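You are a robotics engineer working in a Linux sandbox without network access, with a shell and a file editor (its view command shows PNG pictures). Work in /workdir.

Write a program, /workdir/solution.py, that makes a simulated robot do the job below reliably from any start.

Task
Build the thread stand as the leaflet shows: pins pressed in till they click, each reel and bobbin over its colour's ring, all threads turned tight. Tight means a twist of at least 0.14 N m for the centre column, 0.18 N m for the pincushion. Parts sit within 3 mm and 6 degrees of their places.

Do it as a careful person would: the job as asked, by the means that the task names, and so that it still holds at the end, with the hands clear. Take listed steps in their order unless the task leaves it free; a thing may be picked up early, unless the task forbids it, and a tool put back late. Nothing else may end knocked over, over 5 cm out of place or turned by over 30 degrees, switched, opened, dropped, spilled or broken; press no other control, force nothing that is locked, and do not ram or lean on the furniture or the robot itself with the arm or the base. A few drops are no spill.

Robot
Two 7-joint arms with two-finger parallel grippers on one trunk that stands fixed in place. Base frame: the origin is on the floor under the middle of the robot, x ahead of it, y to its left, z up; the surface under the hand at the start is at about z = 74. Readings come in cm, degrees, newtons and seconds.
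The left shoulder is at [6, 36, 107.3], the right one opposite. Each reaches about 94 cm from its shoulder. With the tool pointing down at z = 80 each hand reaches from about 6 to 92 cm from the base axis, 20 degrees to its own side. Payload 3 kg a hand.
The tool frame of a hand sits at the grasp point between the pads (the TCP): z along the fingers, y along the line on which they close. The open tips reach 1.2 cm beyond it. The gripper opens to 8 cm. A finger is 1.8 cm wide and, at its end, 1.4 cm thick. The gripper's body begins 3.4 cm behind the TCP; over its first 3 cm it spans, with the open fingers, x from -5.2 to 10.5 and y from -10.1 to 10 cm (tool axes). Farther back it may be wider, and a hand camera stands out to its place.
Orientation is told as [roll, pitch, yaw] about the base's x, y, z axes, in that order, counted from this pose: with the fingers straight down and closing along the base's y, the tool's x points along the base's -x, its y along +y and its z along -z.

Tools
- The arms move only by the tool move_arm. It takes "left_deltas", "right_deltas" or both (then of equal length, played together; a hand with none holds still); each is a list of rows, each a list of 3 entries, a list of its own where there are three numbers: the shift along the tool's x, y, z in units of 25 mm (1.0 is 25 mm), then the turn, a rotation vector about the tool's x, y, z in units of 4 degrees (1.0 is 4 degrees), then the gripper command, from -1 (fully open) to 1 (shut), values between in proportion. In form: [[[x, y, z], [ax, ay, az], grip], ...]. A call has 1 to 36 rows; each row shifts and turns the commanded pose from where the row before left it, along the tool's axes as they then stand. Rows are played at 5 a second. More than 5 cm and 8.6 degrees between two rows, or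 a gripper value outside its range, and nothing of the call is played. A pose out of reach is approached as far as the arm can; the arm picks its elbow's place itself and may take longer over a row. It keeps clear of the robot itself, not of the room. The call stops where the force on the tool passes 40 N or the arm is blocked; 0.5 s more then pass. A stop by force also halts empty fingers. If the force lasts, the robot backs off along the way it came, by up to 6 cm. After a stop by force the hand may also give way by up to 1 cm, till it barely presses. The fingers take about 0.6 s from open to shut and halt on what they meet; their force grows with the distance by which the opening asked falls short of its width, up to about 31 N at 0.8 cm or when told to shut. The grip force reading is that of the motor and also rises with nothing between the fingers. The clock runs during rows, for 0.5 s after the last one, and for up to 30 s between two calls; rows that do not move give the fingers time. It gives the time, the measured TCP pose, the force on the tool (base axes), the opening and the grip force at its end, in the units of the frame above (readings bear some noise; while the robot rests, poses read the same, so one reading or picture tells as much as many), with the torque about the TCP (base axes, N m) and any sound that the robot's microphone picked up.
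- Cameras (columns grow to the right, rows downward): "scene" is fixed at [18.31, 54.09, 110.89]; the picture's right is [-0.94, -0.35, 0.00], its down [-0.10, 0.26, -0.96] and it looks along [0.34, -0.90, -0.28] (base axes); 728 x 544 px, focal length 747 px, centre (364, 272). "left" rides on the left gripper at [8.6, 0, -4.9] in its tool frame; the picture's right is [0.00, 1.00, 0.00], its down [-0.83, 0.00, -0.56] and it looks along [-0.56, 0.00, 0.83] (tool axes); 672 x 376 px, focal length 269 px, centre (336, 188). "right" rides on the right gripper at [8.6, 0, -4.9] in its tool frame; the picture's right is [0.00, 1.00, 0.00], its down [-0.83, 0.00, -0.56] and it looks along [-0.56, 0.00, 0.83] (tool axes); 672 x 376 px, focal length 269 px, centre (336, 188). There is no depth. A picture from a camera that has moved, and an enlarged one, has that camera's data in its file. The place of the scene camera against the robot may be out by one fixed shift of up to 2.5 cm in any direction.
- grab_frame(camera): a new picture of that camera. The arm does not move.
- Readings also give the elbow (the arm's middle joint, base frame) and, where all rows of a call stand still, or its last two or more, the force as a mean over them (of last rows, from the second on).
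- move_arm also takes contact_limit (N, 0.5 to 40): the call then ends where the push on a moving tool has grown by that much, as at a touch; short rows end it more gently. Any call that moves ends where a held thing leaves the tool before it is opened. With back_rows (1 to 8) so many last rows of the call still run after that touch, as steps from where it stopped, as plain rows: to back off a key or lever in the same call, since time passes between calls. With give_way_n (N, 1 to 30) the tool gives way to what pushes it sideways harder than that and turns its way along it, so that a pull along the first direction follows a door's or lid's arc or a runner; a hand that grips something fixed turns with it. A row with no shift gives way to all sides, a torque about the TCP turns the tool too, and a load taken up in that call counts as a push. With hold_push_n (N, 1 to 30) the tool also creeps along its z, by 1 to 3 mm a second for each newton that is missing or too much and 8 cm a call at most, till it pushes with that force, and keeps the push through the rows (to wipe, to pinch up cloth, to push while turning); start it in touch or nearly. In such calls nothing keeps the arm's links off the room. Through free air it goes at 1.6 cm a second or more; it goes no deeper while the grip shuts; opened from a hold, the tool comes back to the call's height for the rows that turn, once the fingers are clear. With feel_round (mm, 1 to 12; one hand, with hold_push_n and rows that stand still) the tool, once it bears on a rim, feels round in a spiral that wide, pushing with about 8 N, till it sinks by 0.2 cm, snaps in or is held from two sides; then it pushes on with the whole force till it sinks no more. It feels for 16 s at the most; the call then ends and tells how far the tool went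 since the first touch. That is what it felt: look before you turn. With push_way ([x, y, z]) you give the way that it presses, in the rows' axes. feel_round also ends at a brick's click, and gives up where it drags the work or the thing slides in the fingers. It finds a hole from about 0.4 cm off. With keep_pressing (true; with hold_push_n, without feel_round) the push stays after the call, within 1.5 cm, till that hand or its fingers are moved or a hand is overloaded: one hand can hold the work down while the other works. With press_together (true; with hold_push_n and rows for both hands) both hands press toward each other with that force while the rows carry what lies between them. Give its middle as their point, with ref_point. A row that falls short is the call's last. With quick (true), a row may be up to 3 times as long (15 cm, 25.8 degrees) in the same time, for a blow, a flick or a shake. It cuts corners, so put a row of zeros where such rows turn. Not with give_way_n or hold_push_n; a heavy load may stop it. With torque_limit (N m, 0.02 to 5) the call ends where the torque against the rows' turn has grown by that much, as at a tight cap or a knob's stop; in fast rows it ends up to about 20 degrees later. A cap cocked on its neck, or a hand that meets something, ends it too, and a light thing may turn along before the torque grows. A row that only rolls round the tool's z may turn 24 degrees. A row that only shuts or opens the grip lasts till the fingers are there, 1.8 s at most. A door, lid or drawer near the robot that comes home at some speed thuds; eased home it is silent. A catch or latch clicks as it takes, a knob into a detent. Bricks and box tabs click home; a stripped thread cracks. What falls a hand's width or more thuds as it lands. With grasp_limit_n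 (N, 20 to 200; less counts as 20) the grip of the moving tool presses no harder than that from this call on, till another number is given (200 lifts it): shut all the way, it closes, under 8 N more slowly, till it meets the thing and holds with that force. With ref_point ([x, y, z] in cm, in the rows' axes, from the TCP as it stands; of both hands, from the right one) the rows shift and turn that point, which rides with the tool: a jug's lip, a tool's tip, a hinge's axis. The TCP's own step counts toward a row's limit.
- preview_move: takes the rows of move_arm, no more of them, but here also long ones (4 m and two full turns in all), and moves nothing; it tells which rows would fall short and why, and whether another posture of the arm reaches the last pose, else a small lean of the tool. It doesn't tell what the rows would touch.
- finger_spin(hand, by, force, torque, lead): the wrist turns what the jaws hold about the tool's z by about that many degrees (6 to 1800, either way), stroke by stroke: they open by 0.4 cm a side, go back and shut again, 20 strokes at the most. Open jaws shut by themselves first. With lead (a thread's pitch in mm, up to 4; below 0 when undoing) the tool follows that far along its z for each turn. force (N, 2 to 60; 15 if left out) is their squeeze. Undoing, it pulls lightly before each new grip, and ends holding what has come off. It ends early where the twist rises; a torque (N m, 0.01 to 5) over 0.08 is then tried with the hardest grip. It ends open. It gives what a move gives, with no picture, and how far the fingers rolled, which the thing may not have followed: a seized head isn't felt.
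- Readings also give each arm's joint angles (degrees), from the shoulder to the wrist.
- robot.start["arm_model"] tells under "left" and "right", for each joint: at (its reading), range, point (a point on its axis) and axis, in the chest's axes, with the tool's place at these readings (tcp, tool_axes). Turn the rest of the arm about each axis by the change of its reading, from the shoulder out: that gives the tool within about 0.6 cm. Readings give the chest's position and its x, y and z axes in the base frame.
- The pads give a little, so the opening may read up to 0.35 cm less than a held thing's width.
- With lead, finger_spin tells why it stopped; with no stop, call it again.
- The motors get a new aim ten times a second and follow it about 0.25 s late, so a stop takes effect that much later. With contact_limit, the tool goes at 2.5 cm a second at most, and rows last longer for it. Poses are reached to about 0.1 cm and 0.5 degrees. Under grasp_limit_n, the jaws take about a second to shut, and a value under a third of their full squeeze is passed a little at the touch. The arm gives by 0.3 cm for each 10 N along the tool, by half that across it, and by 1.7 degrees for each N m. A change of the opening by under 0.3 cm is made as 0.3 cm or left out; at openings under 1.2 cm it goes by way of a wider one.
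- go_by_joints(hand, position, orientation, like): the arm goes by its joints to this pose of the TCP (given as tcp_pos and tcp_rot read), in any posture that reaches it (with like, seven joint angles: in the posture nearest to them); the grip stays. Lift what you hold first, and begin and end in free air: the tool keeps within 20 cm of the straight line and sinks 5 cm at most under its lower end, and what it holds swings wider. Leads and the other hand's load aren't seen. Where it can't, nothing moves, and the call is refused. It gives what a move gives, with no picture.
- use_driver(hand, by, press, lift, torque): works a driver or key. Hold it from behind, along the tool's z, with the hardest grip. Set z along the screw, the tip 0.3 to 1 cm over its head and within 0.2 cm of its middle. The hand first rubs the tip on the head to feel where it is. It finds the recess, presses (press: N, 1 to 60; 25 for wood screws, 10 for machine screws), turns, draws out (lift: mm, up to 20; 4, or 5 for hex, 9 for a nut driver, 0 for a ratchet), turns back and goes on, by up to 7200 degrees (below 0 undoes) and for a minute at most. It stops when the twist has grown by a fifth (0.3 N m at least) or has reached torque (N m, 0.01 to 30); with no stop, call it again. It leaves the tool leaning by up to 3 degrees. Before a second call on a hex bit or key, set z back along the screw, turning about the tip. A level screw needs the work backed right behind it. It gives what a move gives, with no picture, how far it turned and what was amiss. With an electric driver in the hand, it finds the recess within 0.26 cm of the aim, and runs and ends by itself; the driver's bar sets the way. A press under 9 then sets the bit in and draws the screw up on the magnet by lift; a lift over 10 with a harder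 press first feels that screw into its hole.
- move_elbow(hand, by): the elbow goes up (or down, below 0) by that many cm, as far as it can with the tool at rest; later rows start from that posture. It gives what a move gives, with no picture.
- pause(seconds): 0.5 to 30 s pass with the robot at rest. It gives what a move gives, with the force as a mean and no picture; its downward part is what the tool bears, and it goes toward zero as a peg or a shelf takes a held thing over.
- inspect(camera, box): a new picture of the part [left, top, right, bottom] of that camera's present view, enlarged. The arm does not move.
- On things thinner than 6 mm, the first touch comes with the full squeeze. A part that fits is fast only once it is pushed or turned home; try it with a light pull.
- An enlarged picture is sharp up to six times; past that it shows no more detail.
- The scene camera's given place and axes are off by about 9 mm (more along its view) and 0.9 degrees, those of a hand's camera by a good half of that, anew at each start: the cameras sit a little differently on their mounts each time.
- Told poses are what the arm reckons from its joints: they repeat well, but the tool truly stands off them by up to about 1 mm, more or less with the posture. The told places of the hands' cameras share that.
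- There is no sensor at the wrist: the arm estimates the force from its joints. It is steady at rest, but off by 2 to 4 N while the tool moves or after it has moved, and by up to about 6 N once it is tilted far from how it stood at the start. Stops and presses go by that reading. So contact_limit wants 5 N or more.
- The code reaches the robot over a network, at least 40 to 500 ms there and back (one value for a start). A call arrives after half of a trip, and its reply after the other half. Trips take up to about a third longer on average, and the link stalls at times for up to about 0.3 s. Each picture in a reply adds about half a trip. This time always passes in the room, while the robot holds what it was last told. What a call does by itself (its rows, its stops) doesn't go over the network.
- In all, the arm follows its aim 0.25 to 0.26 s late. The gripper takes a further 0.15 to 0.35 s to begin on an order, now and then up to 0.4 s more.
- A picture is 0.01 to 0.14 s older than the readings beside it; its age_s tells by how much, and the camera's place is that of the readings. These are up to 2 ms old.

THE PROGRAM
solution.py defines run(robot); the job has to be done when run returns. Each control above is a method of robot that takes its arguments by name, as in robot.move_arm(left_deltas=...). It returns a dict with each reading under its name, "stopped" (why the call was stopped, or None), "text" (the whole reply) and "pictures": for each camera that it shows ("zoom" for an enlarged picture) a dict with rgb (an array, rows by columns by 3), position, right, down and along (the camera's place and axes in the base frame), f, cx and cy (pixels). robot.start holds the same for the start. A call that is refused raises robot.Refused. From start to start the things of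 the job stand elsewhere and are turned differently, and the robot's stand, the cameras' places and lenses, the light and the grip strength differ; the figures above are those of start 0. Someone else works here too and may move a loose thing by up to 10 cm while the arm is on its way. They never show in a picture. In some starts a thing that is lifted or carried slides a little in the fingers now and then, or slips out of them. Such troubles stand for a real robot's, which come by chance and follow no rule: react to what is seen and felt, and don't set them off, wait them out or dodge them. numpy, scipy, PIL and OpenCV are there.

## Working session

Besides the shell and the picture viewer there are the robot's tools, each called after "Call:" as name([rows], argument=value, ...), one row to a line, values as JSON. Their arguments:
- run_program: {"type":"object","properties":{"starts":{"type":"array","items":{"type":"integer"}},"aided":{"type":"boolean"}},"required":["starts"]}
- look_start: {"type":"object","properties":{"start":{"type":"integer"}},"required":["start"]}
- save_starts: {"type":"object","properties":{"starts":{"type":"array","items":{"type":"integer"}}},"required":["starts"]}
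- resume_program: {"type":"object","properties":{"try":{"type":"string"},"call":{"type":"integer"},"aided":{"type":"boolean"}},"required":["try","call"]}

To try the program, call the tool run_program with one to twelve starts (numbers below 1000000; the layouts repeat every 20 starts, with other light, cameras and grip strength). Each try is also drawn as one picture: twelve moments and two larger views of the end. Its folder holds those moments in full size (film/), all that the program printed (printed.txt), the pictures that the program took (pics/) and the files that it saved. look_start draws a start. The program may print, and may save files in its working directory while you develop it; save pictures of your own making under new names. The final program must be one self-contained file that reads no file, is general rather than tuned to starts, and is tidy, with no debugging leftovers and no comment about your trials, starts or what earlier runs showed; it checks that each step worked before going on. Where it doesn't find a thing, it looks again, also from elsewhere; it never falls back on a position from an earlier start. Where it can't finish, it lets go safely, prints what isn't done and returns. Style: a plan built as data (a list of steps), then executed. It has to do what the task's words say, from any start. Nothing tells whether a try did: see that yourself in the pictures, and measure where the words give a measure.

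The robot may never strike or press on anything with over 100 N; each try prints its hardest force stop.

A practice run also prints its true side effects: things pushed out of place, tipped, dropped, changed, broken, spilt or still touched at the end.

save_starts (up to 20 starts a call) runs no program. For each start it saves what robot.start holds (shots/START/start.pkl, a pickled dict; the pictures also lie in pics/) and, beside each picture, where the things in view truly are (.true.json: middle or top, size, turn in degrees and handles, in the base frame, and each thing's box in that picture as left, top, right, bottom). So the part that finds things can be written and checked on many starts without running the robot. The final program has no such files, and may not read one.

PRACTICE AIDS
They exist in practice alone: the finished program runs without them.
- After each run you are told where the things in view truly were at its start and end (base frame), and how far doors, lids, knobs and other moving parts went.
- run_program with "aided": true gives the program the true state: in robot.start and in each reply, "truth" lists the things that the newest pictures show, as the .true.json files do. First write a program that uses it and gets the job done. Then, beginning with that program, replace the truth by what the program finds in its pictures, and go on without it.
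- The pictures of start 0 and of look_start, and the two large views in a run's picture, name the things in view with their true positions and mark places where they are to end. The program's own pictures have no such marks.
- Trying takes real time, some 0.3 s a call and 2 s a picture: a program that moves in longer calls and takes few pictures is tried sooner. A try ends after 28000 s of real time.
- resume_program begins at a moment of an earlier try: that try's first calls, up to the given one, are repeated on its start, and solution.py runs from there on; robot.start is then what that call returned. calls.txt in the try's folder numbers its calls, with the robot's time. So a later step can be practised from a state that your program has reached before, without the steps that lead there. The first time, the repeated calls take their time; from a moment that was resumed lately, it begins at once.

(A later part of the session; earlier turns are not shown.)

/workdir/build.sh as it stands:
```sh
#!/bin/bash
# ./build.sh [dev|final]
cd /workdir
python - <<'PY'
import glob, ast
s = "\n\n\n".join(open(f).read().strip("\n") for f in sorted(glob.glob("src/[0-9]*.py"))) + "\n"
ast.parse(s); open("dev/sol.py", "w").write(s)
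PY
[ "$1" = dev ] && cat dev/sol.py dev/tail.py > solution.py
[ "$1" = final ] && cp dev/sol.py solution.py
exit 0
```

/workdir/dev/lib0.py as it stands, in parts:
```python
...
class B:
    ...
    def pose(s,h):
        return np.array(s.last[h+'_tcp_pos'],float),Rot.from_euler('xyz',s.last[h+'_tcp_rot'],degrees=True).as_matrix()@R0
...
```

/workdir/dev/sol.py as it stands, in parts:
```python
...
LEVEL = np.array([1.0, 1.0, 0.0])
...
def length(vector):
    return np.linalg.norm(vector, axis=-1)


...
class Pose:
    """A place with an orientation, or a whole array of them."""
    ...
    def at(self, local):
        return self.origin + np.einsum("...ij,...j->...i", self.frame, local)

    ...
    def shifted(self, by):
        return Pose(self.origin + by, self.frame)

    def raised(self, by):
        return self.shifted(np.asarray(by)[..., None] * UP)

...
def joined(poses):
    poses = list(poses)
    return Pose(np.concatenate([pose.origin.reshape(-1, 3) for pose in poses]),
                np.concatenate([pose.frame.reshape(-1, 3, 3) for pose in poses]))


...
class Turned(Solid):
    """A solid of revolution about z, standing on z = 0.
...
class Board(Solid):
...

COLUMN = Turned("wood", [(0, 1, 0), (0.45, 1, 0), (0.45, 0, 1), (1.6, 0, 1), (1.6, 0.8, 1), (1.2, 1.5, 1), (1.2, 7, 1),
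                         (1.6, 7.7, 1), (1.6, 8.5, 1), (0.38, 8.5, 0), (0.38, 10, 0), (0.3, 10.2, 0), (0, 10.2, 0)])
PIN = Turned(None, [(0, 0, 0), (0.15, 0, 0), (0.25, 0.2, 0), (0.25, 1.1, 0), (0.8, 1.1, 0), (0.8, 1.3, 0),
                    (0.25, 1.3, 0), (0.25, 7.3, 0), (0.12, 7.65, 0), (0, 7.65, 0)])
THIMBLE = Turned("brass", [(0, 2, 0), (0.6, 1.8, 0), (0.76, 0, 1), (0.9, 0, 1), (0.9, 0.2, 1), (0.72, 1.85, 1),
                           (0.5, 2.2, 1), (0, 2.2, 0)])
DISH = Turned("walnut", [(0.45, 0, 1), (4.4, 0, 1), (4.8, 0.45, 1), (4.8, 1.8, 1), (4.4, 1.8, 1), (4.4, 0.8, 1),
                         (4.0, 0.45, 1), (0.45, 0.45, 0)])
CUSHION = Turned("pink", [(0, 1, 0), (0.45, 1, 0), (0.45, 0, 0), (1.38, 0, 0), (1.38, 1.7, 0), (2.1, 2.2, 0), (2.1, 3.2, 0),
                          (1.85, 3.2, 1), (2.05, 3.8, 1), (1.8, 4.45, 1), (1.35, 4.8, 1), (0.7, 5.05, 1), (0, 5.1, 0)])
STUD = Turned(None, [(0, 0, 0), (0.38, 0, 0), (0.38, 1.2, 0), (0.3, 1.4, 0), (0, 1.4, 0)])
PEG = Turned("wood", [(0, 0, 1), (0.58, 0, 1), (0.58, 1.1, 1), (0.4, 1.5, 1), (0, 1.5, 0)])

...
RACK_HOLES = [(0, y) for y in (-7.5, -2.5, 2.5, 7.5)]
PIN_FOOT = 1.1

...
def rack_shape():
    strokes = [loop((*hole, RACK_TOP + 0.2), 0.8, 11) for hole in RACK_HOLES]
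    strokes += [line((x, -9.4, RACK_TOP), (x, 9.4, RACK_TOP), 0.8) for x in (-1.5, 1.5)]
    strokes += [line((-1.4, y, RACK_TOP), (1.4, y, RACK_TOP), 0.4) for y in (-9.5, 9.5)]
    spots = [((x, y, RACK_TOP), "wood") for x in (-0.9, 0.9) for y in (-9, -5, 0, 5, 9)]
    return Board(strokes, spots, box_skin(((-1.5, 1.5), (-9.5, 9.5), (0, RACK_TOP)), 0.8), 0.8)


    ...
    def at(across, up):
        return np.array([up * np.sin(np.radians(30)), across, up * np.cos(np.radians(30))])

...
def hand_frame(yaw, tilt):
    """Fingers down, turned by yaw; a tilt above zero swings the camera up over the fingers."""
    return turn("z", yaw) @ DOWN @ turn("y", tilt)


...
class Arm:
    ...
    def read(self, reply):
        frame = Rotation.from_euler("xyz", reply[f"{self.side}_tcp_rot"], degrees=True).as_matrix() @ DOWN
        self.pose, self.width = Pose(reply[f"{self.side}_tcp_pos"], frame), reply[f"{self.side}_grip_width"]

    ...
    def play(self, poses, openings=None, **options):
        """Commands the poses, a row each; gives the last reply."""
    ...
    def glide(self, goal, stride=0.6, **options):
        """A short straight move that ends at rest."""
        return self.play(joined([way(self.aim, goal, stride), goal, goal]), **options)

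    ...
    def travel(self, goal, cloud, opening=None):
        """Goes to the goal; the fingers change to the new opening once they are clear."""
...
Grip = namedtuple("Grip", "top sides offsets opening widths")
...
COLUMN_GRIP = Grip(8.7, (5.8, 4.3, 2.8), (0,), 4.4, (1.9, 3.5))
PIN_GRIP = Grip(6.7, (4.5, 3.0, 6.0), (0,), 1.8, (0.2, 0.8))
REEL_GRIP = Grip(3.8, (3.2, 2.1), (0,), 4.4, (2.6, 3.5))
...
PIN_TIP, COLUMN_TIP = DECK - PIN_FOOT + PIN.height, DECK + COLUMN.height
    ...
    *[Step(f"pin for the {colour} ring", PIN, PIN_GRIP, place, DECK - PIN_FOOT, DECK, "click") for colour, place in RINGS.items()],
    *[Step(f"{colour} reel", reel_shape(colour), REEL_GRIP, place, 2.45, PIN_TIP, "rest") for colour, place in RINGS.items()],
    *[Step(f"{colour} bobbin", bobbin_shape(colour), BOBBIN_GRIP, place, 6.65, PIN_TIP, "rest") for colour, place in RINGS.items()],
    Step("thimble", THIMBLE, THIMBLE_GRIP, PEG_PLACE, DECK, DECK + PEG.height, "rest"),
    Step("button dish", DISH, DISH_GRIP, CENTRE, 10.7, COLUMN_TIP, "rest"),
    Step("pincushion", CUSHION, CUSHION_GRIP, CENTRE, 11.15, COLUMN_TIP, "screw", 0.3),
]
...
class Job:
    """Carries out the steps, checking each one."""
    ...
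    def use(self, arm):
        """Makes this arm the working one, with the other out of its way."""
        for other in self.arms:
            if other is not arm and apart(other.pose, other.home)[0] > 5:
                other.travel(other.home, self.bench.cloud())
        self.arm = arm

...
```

View /workdir/pics/a.png

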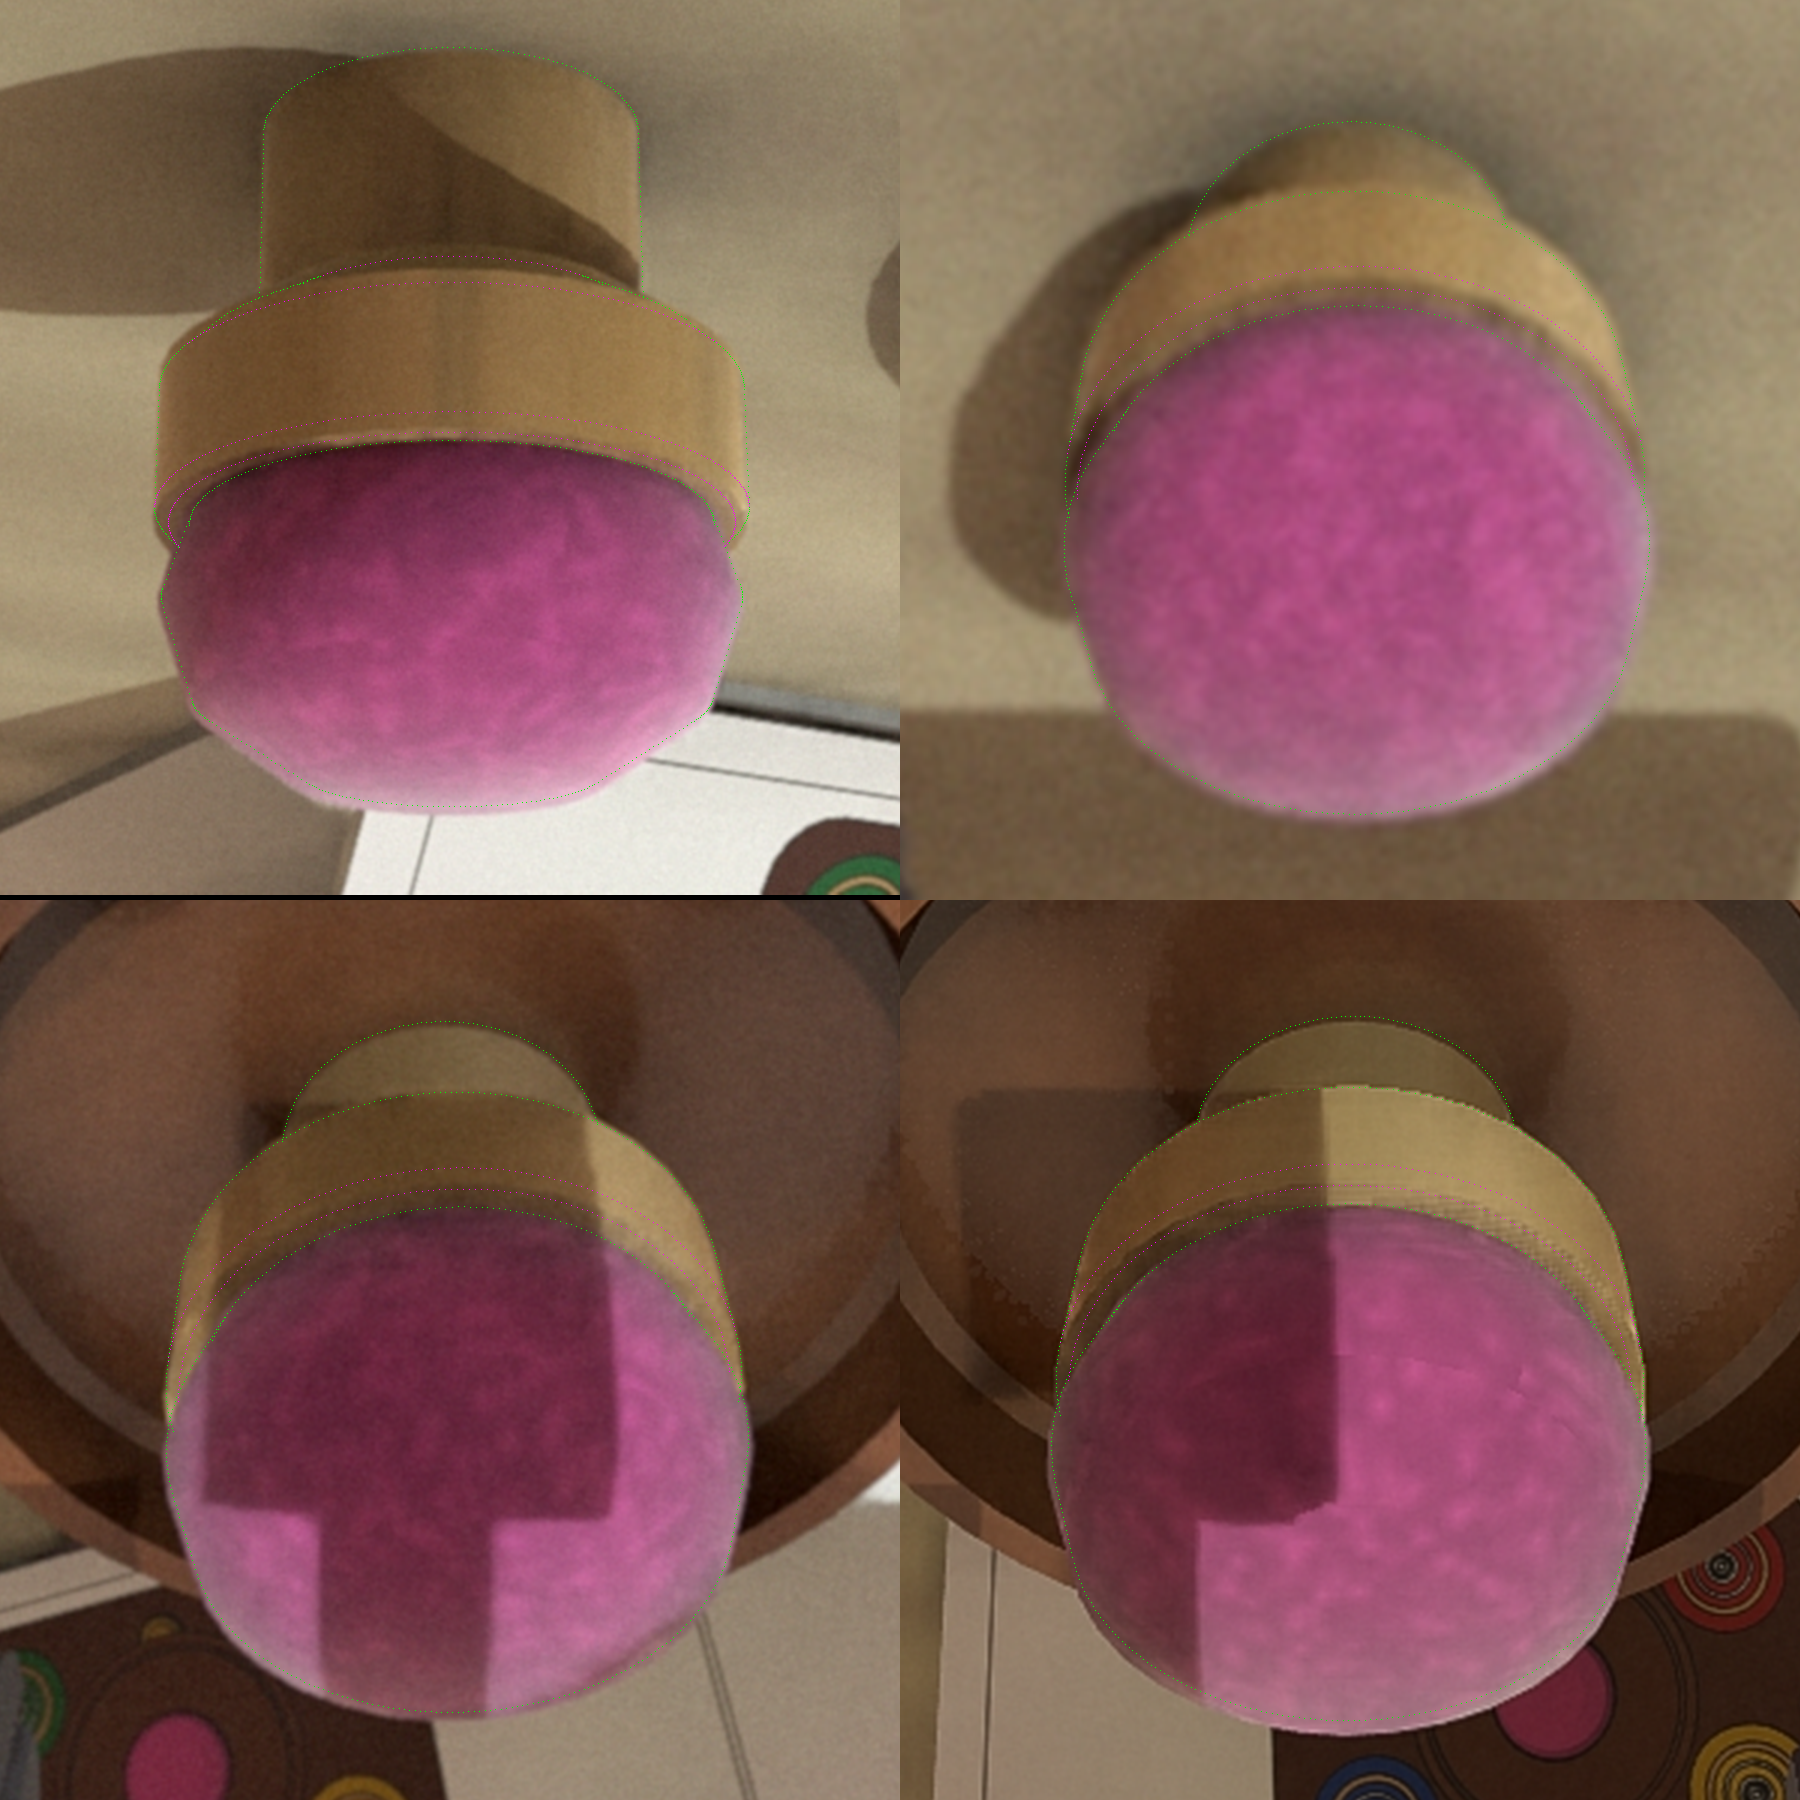

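```bash
cd /workdir && python - <<'EOF'
def sub(path, old, new):
    s=open(path).read()
    assert s.count(old)==1, (path, old, s.count(old))
    open(path,'w').write(s.replace(old,new))
P='src/10_shapes.py'
s=open(P).read(); a=s.index('COLUMN = Turned'); b=s.index('PEG = Turned')
s=s[:a]+'''COLUMN = Turned("wood", [(0, 1, 0), (0.45, 1, 0), (0.45, 0, 1), (1.6, 0, 1), (1.6, 0.8, 1), (1.2, 1.5, 1), (1.2, 7, 1),
                         (1.6, 7.7, 1), (1.6, 8.5, 1), (0.4, 8.5, 0), (0.4, 10.05, 0), (0.3, 10.2, 0), (0, 10.2, 0)])
PIN = Turned(None, [(0, 0, 0), (0.2, 0, 0), (0.25, 0.06, 0), (0.25, 1, 0), (0.8, 1, 0), (0.8, 1.3, 0),
                    (0.25, 1.3, 0), (0.25, 7.2, 0), (0.08, 7.6, 0), (0, 7.6, 0)])
THIMBLE = Turned("brass", [(0, 2, 0), (0.6, 1.8, 0), (0.76, 0, 1), (0.9, 0, 1), (0.9, 0.2, 1), (0.73, 1.85, 1),
                           (0.5, 2.2, 1), (0, 2.2, 0)])
DISH = Turned("walnut", [(0.46, 0, 1), (4.4, 0, 1), (4.8, 0.45, 1), (4.8, 1.8, 1), (4.4, 1.8, 1), (4.4, 0.8, 1),
                         (4.0, 0.5, 1), (0.46, 0.5, 0)])
CUSHION = Turned("pink", [(0, 1, 0), (0.45, 1, 0), (0.45, 0, 0), (1.4, 0, 0), (1.4, 1.6, 0), (2.1, 2, 0), (2.1, 3.1, 0),
                          (1.9, 3.1, 1), (2.05, 3.7, 1), (1.8, 4.4, 1), (1.15, 4.9, 1), (0, 5, 0)])
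STUD = Turned(None, [(0, 0, 0), (0.4, 0, 0), (0.4, 1.25, 0), (0.3, 1.4, 0), (0, 1.4, 0)])
'''+s[b:]
s=s.replace('PIN_FOOT = 1.1','PIN_FOOT = 1.0').replace('RACK_TOP + 0.2','RACK_TOP + 0.3')
open(P,'w').write(s)
P='src/60_job.py'
sub(P,'place, 2.45, PIN_TIP','place, 2.5, PIN_TIP'); sub(P,'place, 6.65, PIN_TIP','place, 6.7, PIN_TIP'); sub(P,'CENTRE, 11.15,','CENTRE, 11.2,')
sub(P,'PIN_GRIP = Grip(6.7,','PIN_GRIP = Grip(6.6,')
EOF
./build.sh; cat > dev/settle_run.py <<'EOF'


def run(robot):
    np.set_printoptions(precision=2, suppress=True, linewidth=200)
    job = Job(robot)
    arm = job.arms[0]
    for a in job.arms:
        a.glide(a.aim.raised(max(0, 106 - a.aim.height)), 3)
    job.use(arm)
    cloud = np.zeros((1, 3)); rng = np.random.default_rng(0)
    foot = np.array([0, 0, 6.6])
    res = {}
    for place, yaw in (((61.5, -23.5, 88), 90), ((72, -27, 88), 40), ((42, -22, 88), 0), ((50, -30, 88), -40)):
        base = Pose(place, hand_frame(yaw, 0))
        arm.travel(base.raised(1), cloud, 1)
        for name, off in (("plain", (0, 0, 0)), ("up", (0, 0, 0.6)), ("diag", (0.3, 0.3, 0.6)), ("wide", (0.6, 0.6, 0.8))):
            for trial in range(3):
                goal = base.shifted(np.append(rng.uniform(-0.2, 0.2, 2), 0)); aim = goal; errs = []
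                for k in range(3):
                    arm.play(joined([aim.shifted(off)] * 2 + [aim] * 3))
                    miss = (goal.at(foot) - arm.pose.at(foot)) * LEVEL
                    errs.append(length(miss)); aim = aim.shifted(miss)
                before = arm.pose.at(foot)
                arm.glide(arm.aim.raised(-0.2), 0.1)
                errs.append(length((arm.pose.at(foot) - before) * LEVEL))
                res.setdefault(name, []).append(errs)
    for name, e in res.items():
        print(name, "mean", np.mean(e, 0), "max", np.max(e, 0)); print(np.array(e).T)
EOF
cat dev/sol.py dev/settle_run.py > solution.py
```

```text
(no output)
```

Call:
run_program(starts=[23], aided=true)

```text
start 23: the program ran to its end; ended at 336 s after 199 calls; force stops 0; side effects: none; picture: runs/018_start23/film.png
truly, at the start (base frame, cm): stand base middle [66.2, -29.0, 75.8], turned 160.0 degrees; red reel middle [54.2, 0.4, 76.1], turned 13.0 degrees; red bobbin middle [50.0, -16.1, 74.6], turned -89.0 degrees; yellow reel middle [70.8, 6.2, 76.1], turned -172.0 degrees; yellow bobbin middle [58.2, -6.3, 74.6], turned -121.0 degrees; blue reel middle [48.4, -1.0, 76.1], turned 29.0 degrees; blue bobbin middle [57.9, -14.8, 74.6], turned 146.0 degrees; green reel middle [44.9, -22.5, 76.1], turned 7.0 degrees; green bobbin middle [51.0, -30.9, 74.6], turned 27.0 degrees; thimble middle [70.8, -45.2, 75.1], turned -140.0 degrees; button dish middle [59.2, -46.6, 74.9], turned -180.0 degrees; reel pin middle [64.5, -1.5, 78.4], turned 90.0 degrees; reel pin middle [64.5, -6.5, 78.4], turned 90.0 degrees; reel pin middle [64.5, -11.5, 78.4], turned 90.0 degrees; reel pin middle [64.5, -16.5, 78.4], turned 90.0 degrees; centre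 column middle [55.2, -59.2, 75.6], turned 11.0 degrees
truly, at the end (base frame, cm): stand base middle [66.2, -29.0, 75.8], turned 160.0 degrees; red reel middle [54.2, 0.4, 76.1], turned 13.0 degrees; red bobbin middle [50.0, -16.1, 74.6], turned -89.0 degrees; yellow reel middle [70.8, 6.2, 76.1], turned -172.0 degrees; yellow bobbin middle [58.2, -6.3, 74.6], turned -121.0 degrees; blue reel middle [48.4, -1.0, 76.1], turned 29.0 degrees; blue bobbin middle [57.9, -14.8, 74.6], turned 146.0 degrees; green reel middle [44.9, -22.5, 76.1], turned 7.0 degrees; green bobbin middle [51.0, -30.9, 74.6], turned 27.0 degrees; thimble middle [70.8, -45.2, 75.1], turned -140.0 degrees; button dish middle [59.2, -46.6, 74.9], turned -180.0 degrees; reel pin middle [64.5, -1.5, 78.4], turned 90.0 degrees; reel pin middle [64.5, -6.5, 78.4], turned 90.0 degrees; reel pin middle [64.5, -11.5, 78.4], turned 90.0 degrees; reel pin middle [64.5, -16.5, 78.4], turned 90.0 degrees; centre column middle [55.2, -59.2, 75.6], turned 11.0 degrees
plain mean [0.07 0.05 0.05 0.02] max [0.11 0.1  0.1  0.08]
[[0.04 0.01 0.06 0.05 0.02 0.07 0.09 0.11 0.09 0.1  0.09 0.08]
 [0.1  0.01 0.06 0.05 0.02 0.09 0.09 0.06 0.04 0.02 0.03 0.07]
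 [0.03 0.01 0.07 0.1  0.02 0.07 0.06 0.06 0.1  0.02 0.03 0.05]
 [0.01 0.01 0.01 0.01 0.01 0.01 0.   0.08 0.03 0.02 0.04 0.01]]
up mean [0.08 0.05 0.04 0.02] max [0.13 0.09 0.08 0.04]
[[0.06 0.05 0.03 0.09 0.05 0.04 0.1  0.11 0.13 0.08 0.09 0.08]
 [0.06 0.04 0.06 0.09 0.07 0.01 0.05 0.08 0.07 0.02 0.04 0.04]
 [0.02 0.06 0.02 0.08 0.07 0.02 0.06 0.06 0.06 0.03 0.03 0.02]
 [0.01 0.01 0.02 0.01 0.04 0.03 0.01 0.01 0.04 0.02 0.02 0.01]]
diag mean [0.08 0.04 0.04 0.02] max [0.16 0.08 0.06 0.07]
[[0.07 0.07 0.05 0.03 0.   0.03 0.12 0.11 0.06 0.1  0.11 0.16]
 [0.06 0.05 0.04 0.02 0.04 0.02 0.04 0.08 0.03 0.02 0.07 0.03]
 [0.06 0.06 0.04 0.   0.05 0.03 0.04 0.06 0.04 0.03 0.03 0.06]
 [0.01 0.01 0.01 0.02 0.02 0.01 0.05 0.03 0.07 0.01 0.01 0.02]]
wide mean [0.07 0.04 0.04 0.03] max [0.17 0.07 0.09 0.11]
[[0.03 0.03 0.02 0.06 0.04 0.04 0.04 0.08 0.06 0.17 0.11 0.08]
 [0.   0.03 0.   0.05 0.06 0.03 0.02 0.04 0.05 0.07 0.06 0.05]
 [0.02 0.03 0.04 0.08 0.02 0.01 0.02 0.04 0.09 0.01 0.02 0.03]
 [0.04 0.01 0.01 0.02 0.04 0.11 0.02 0.02 0.01 0.02 0.04 0.03]]
```

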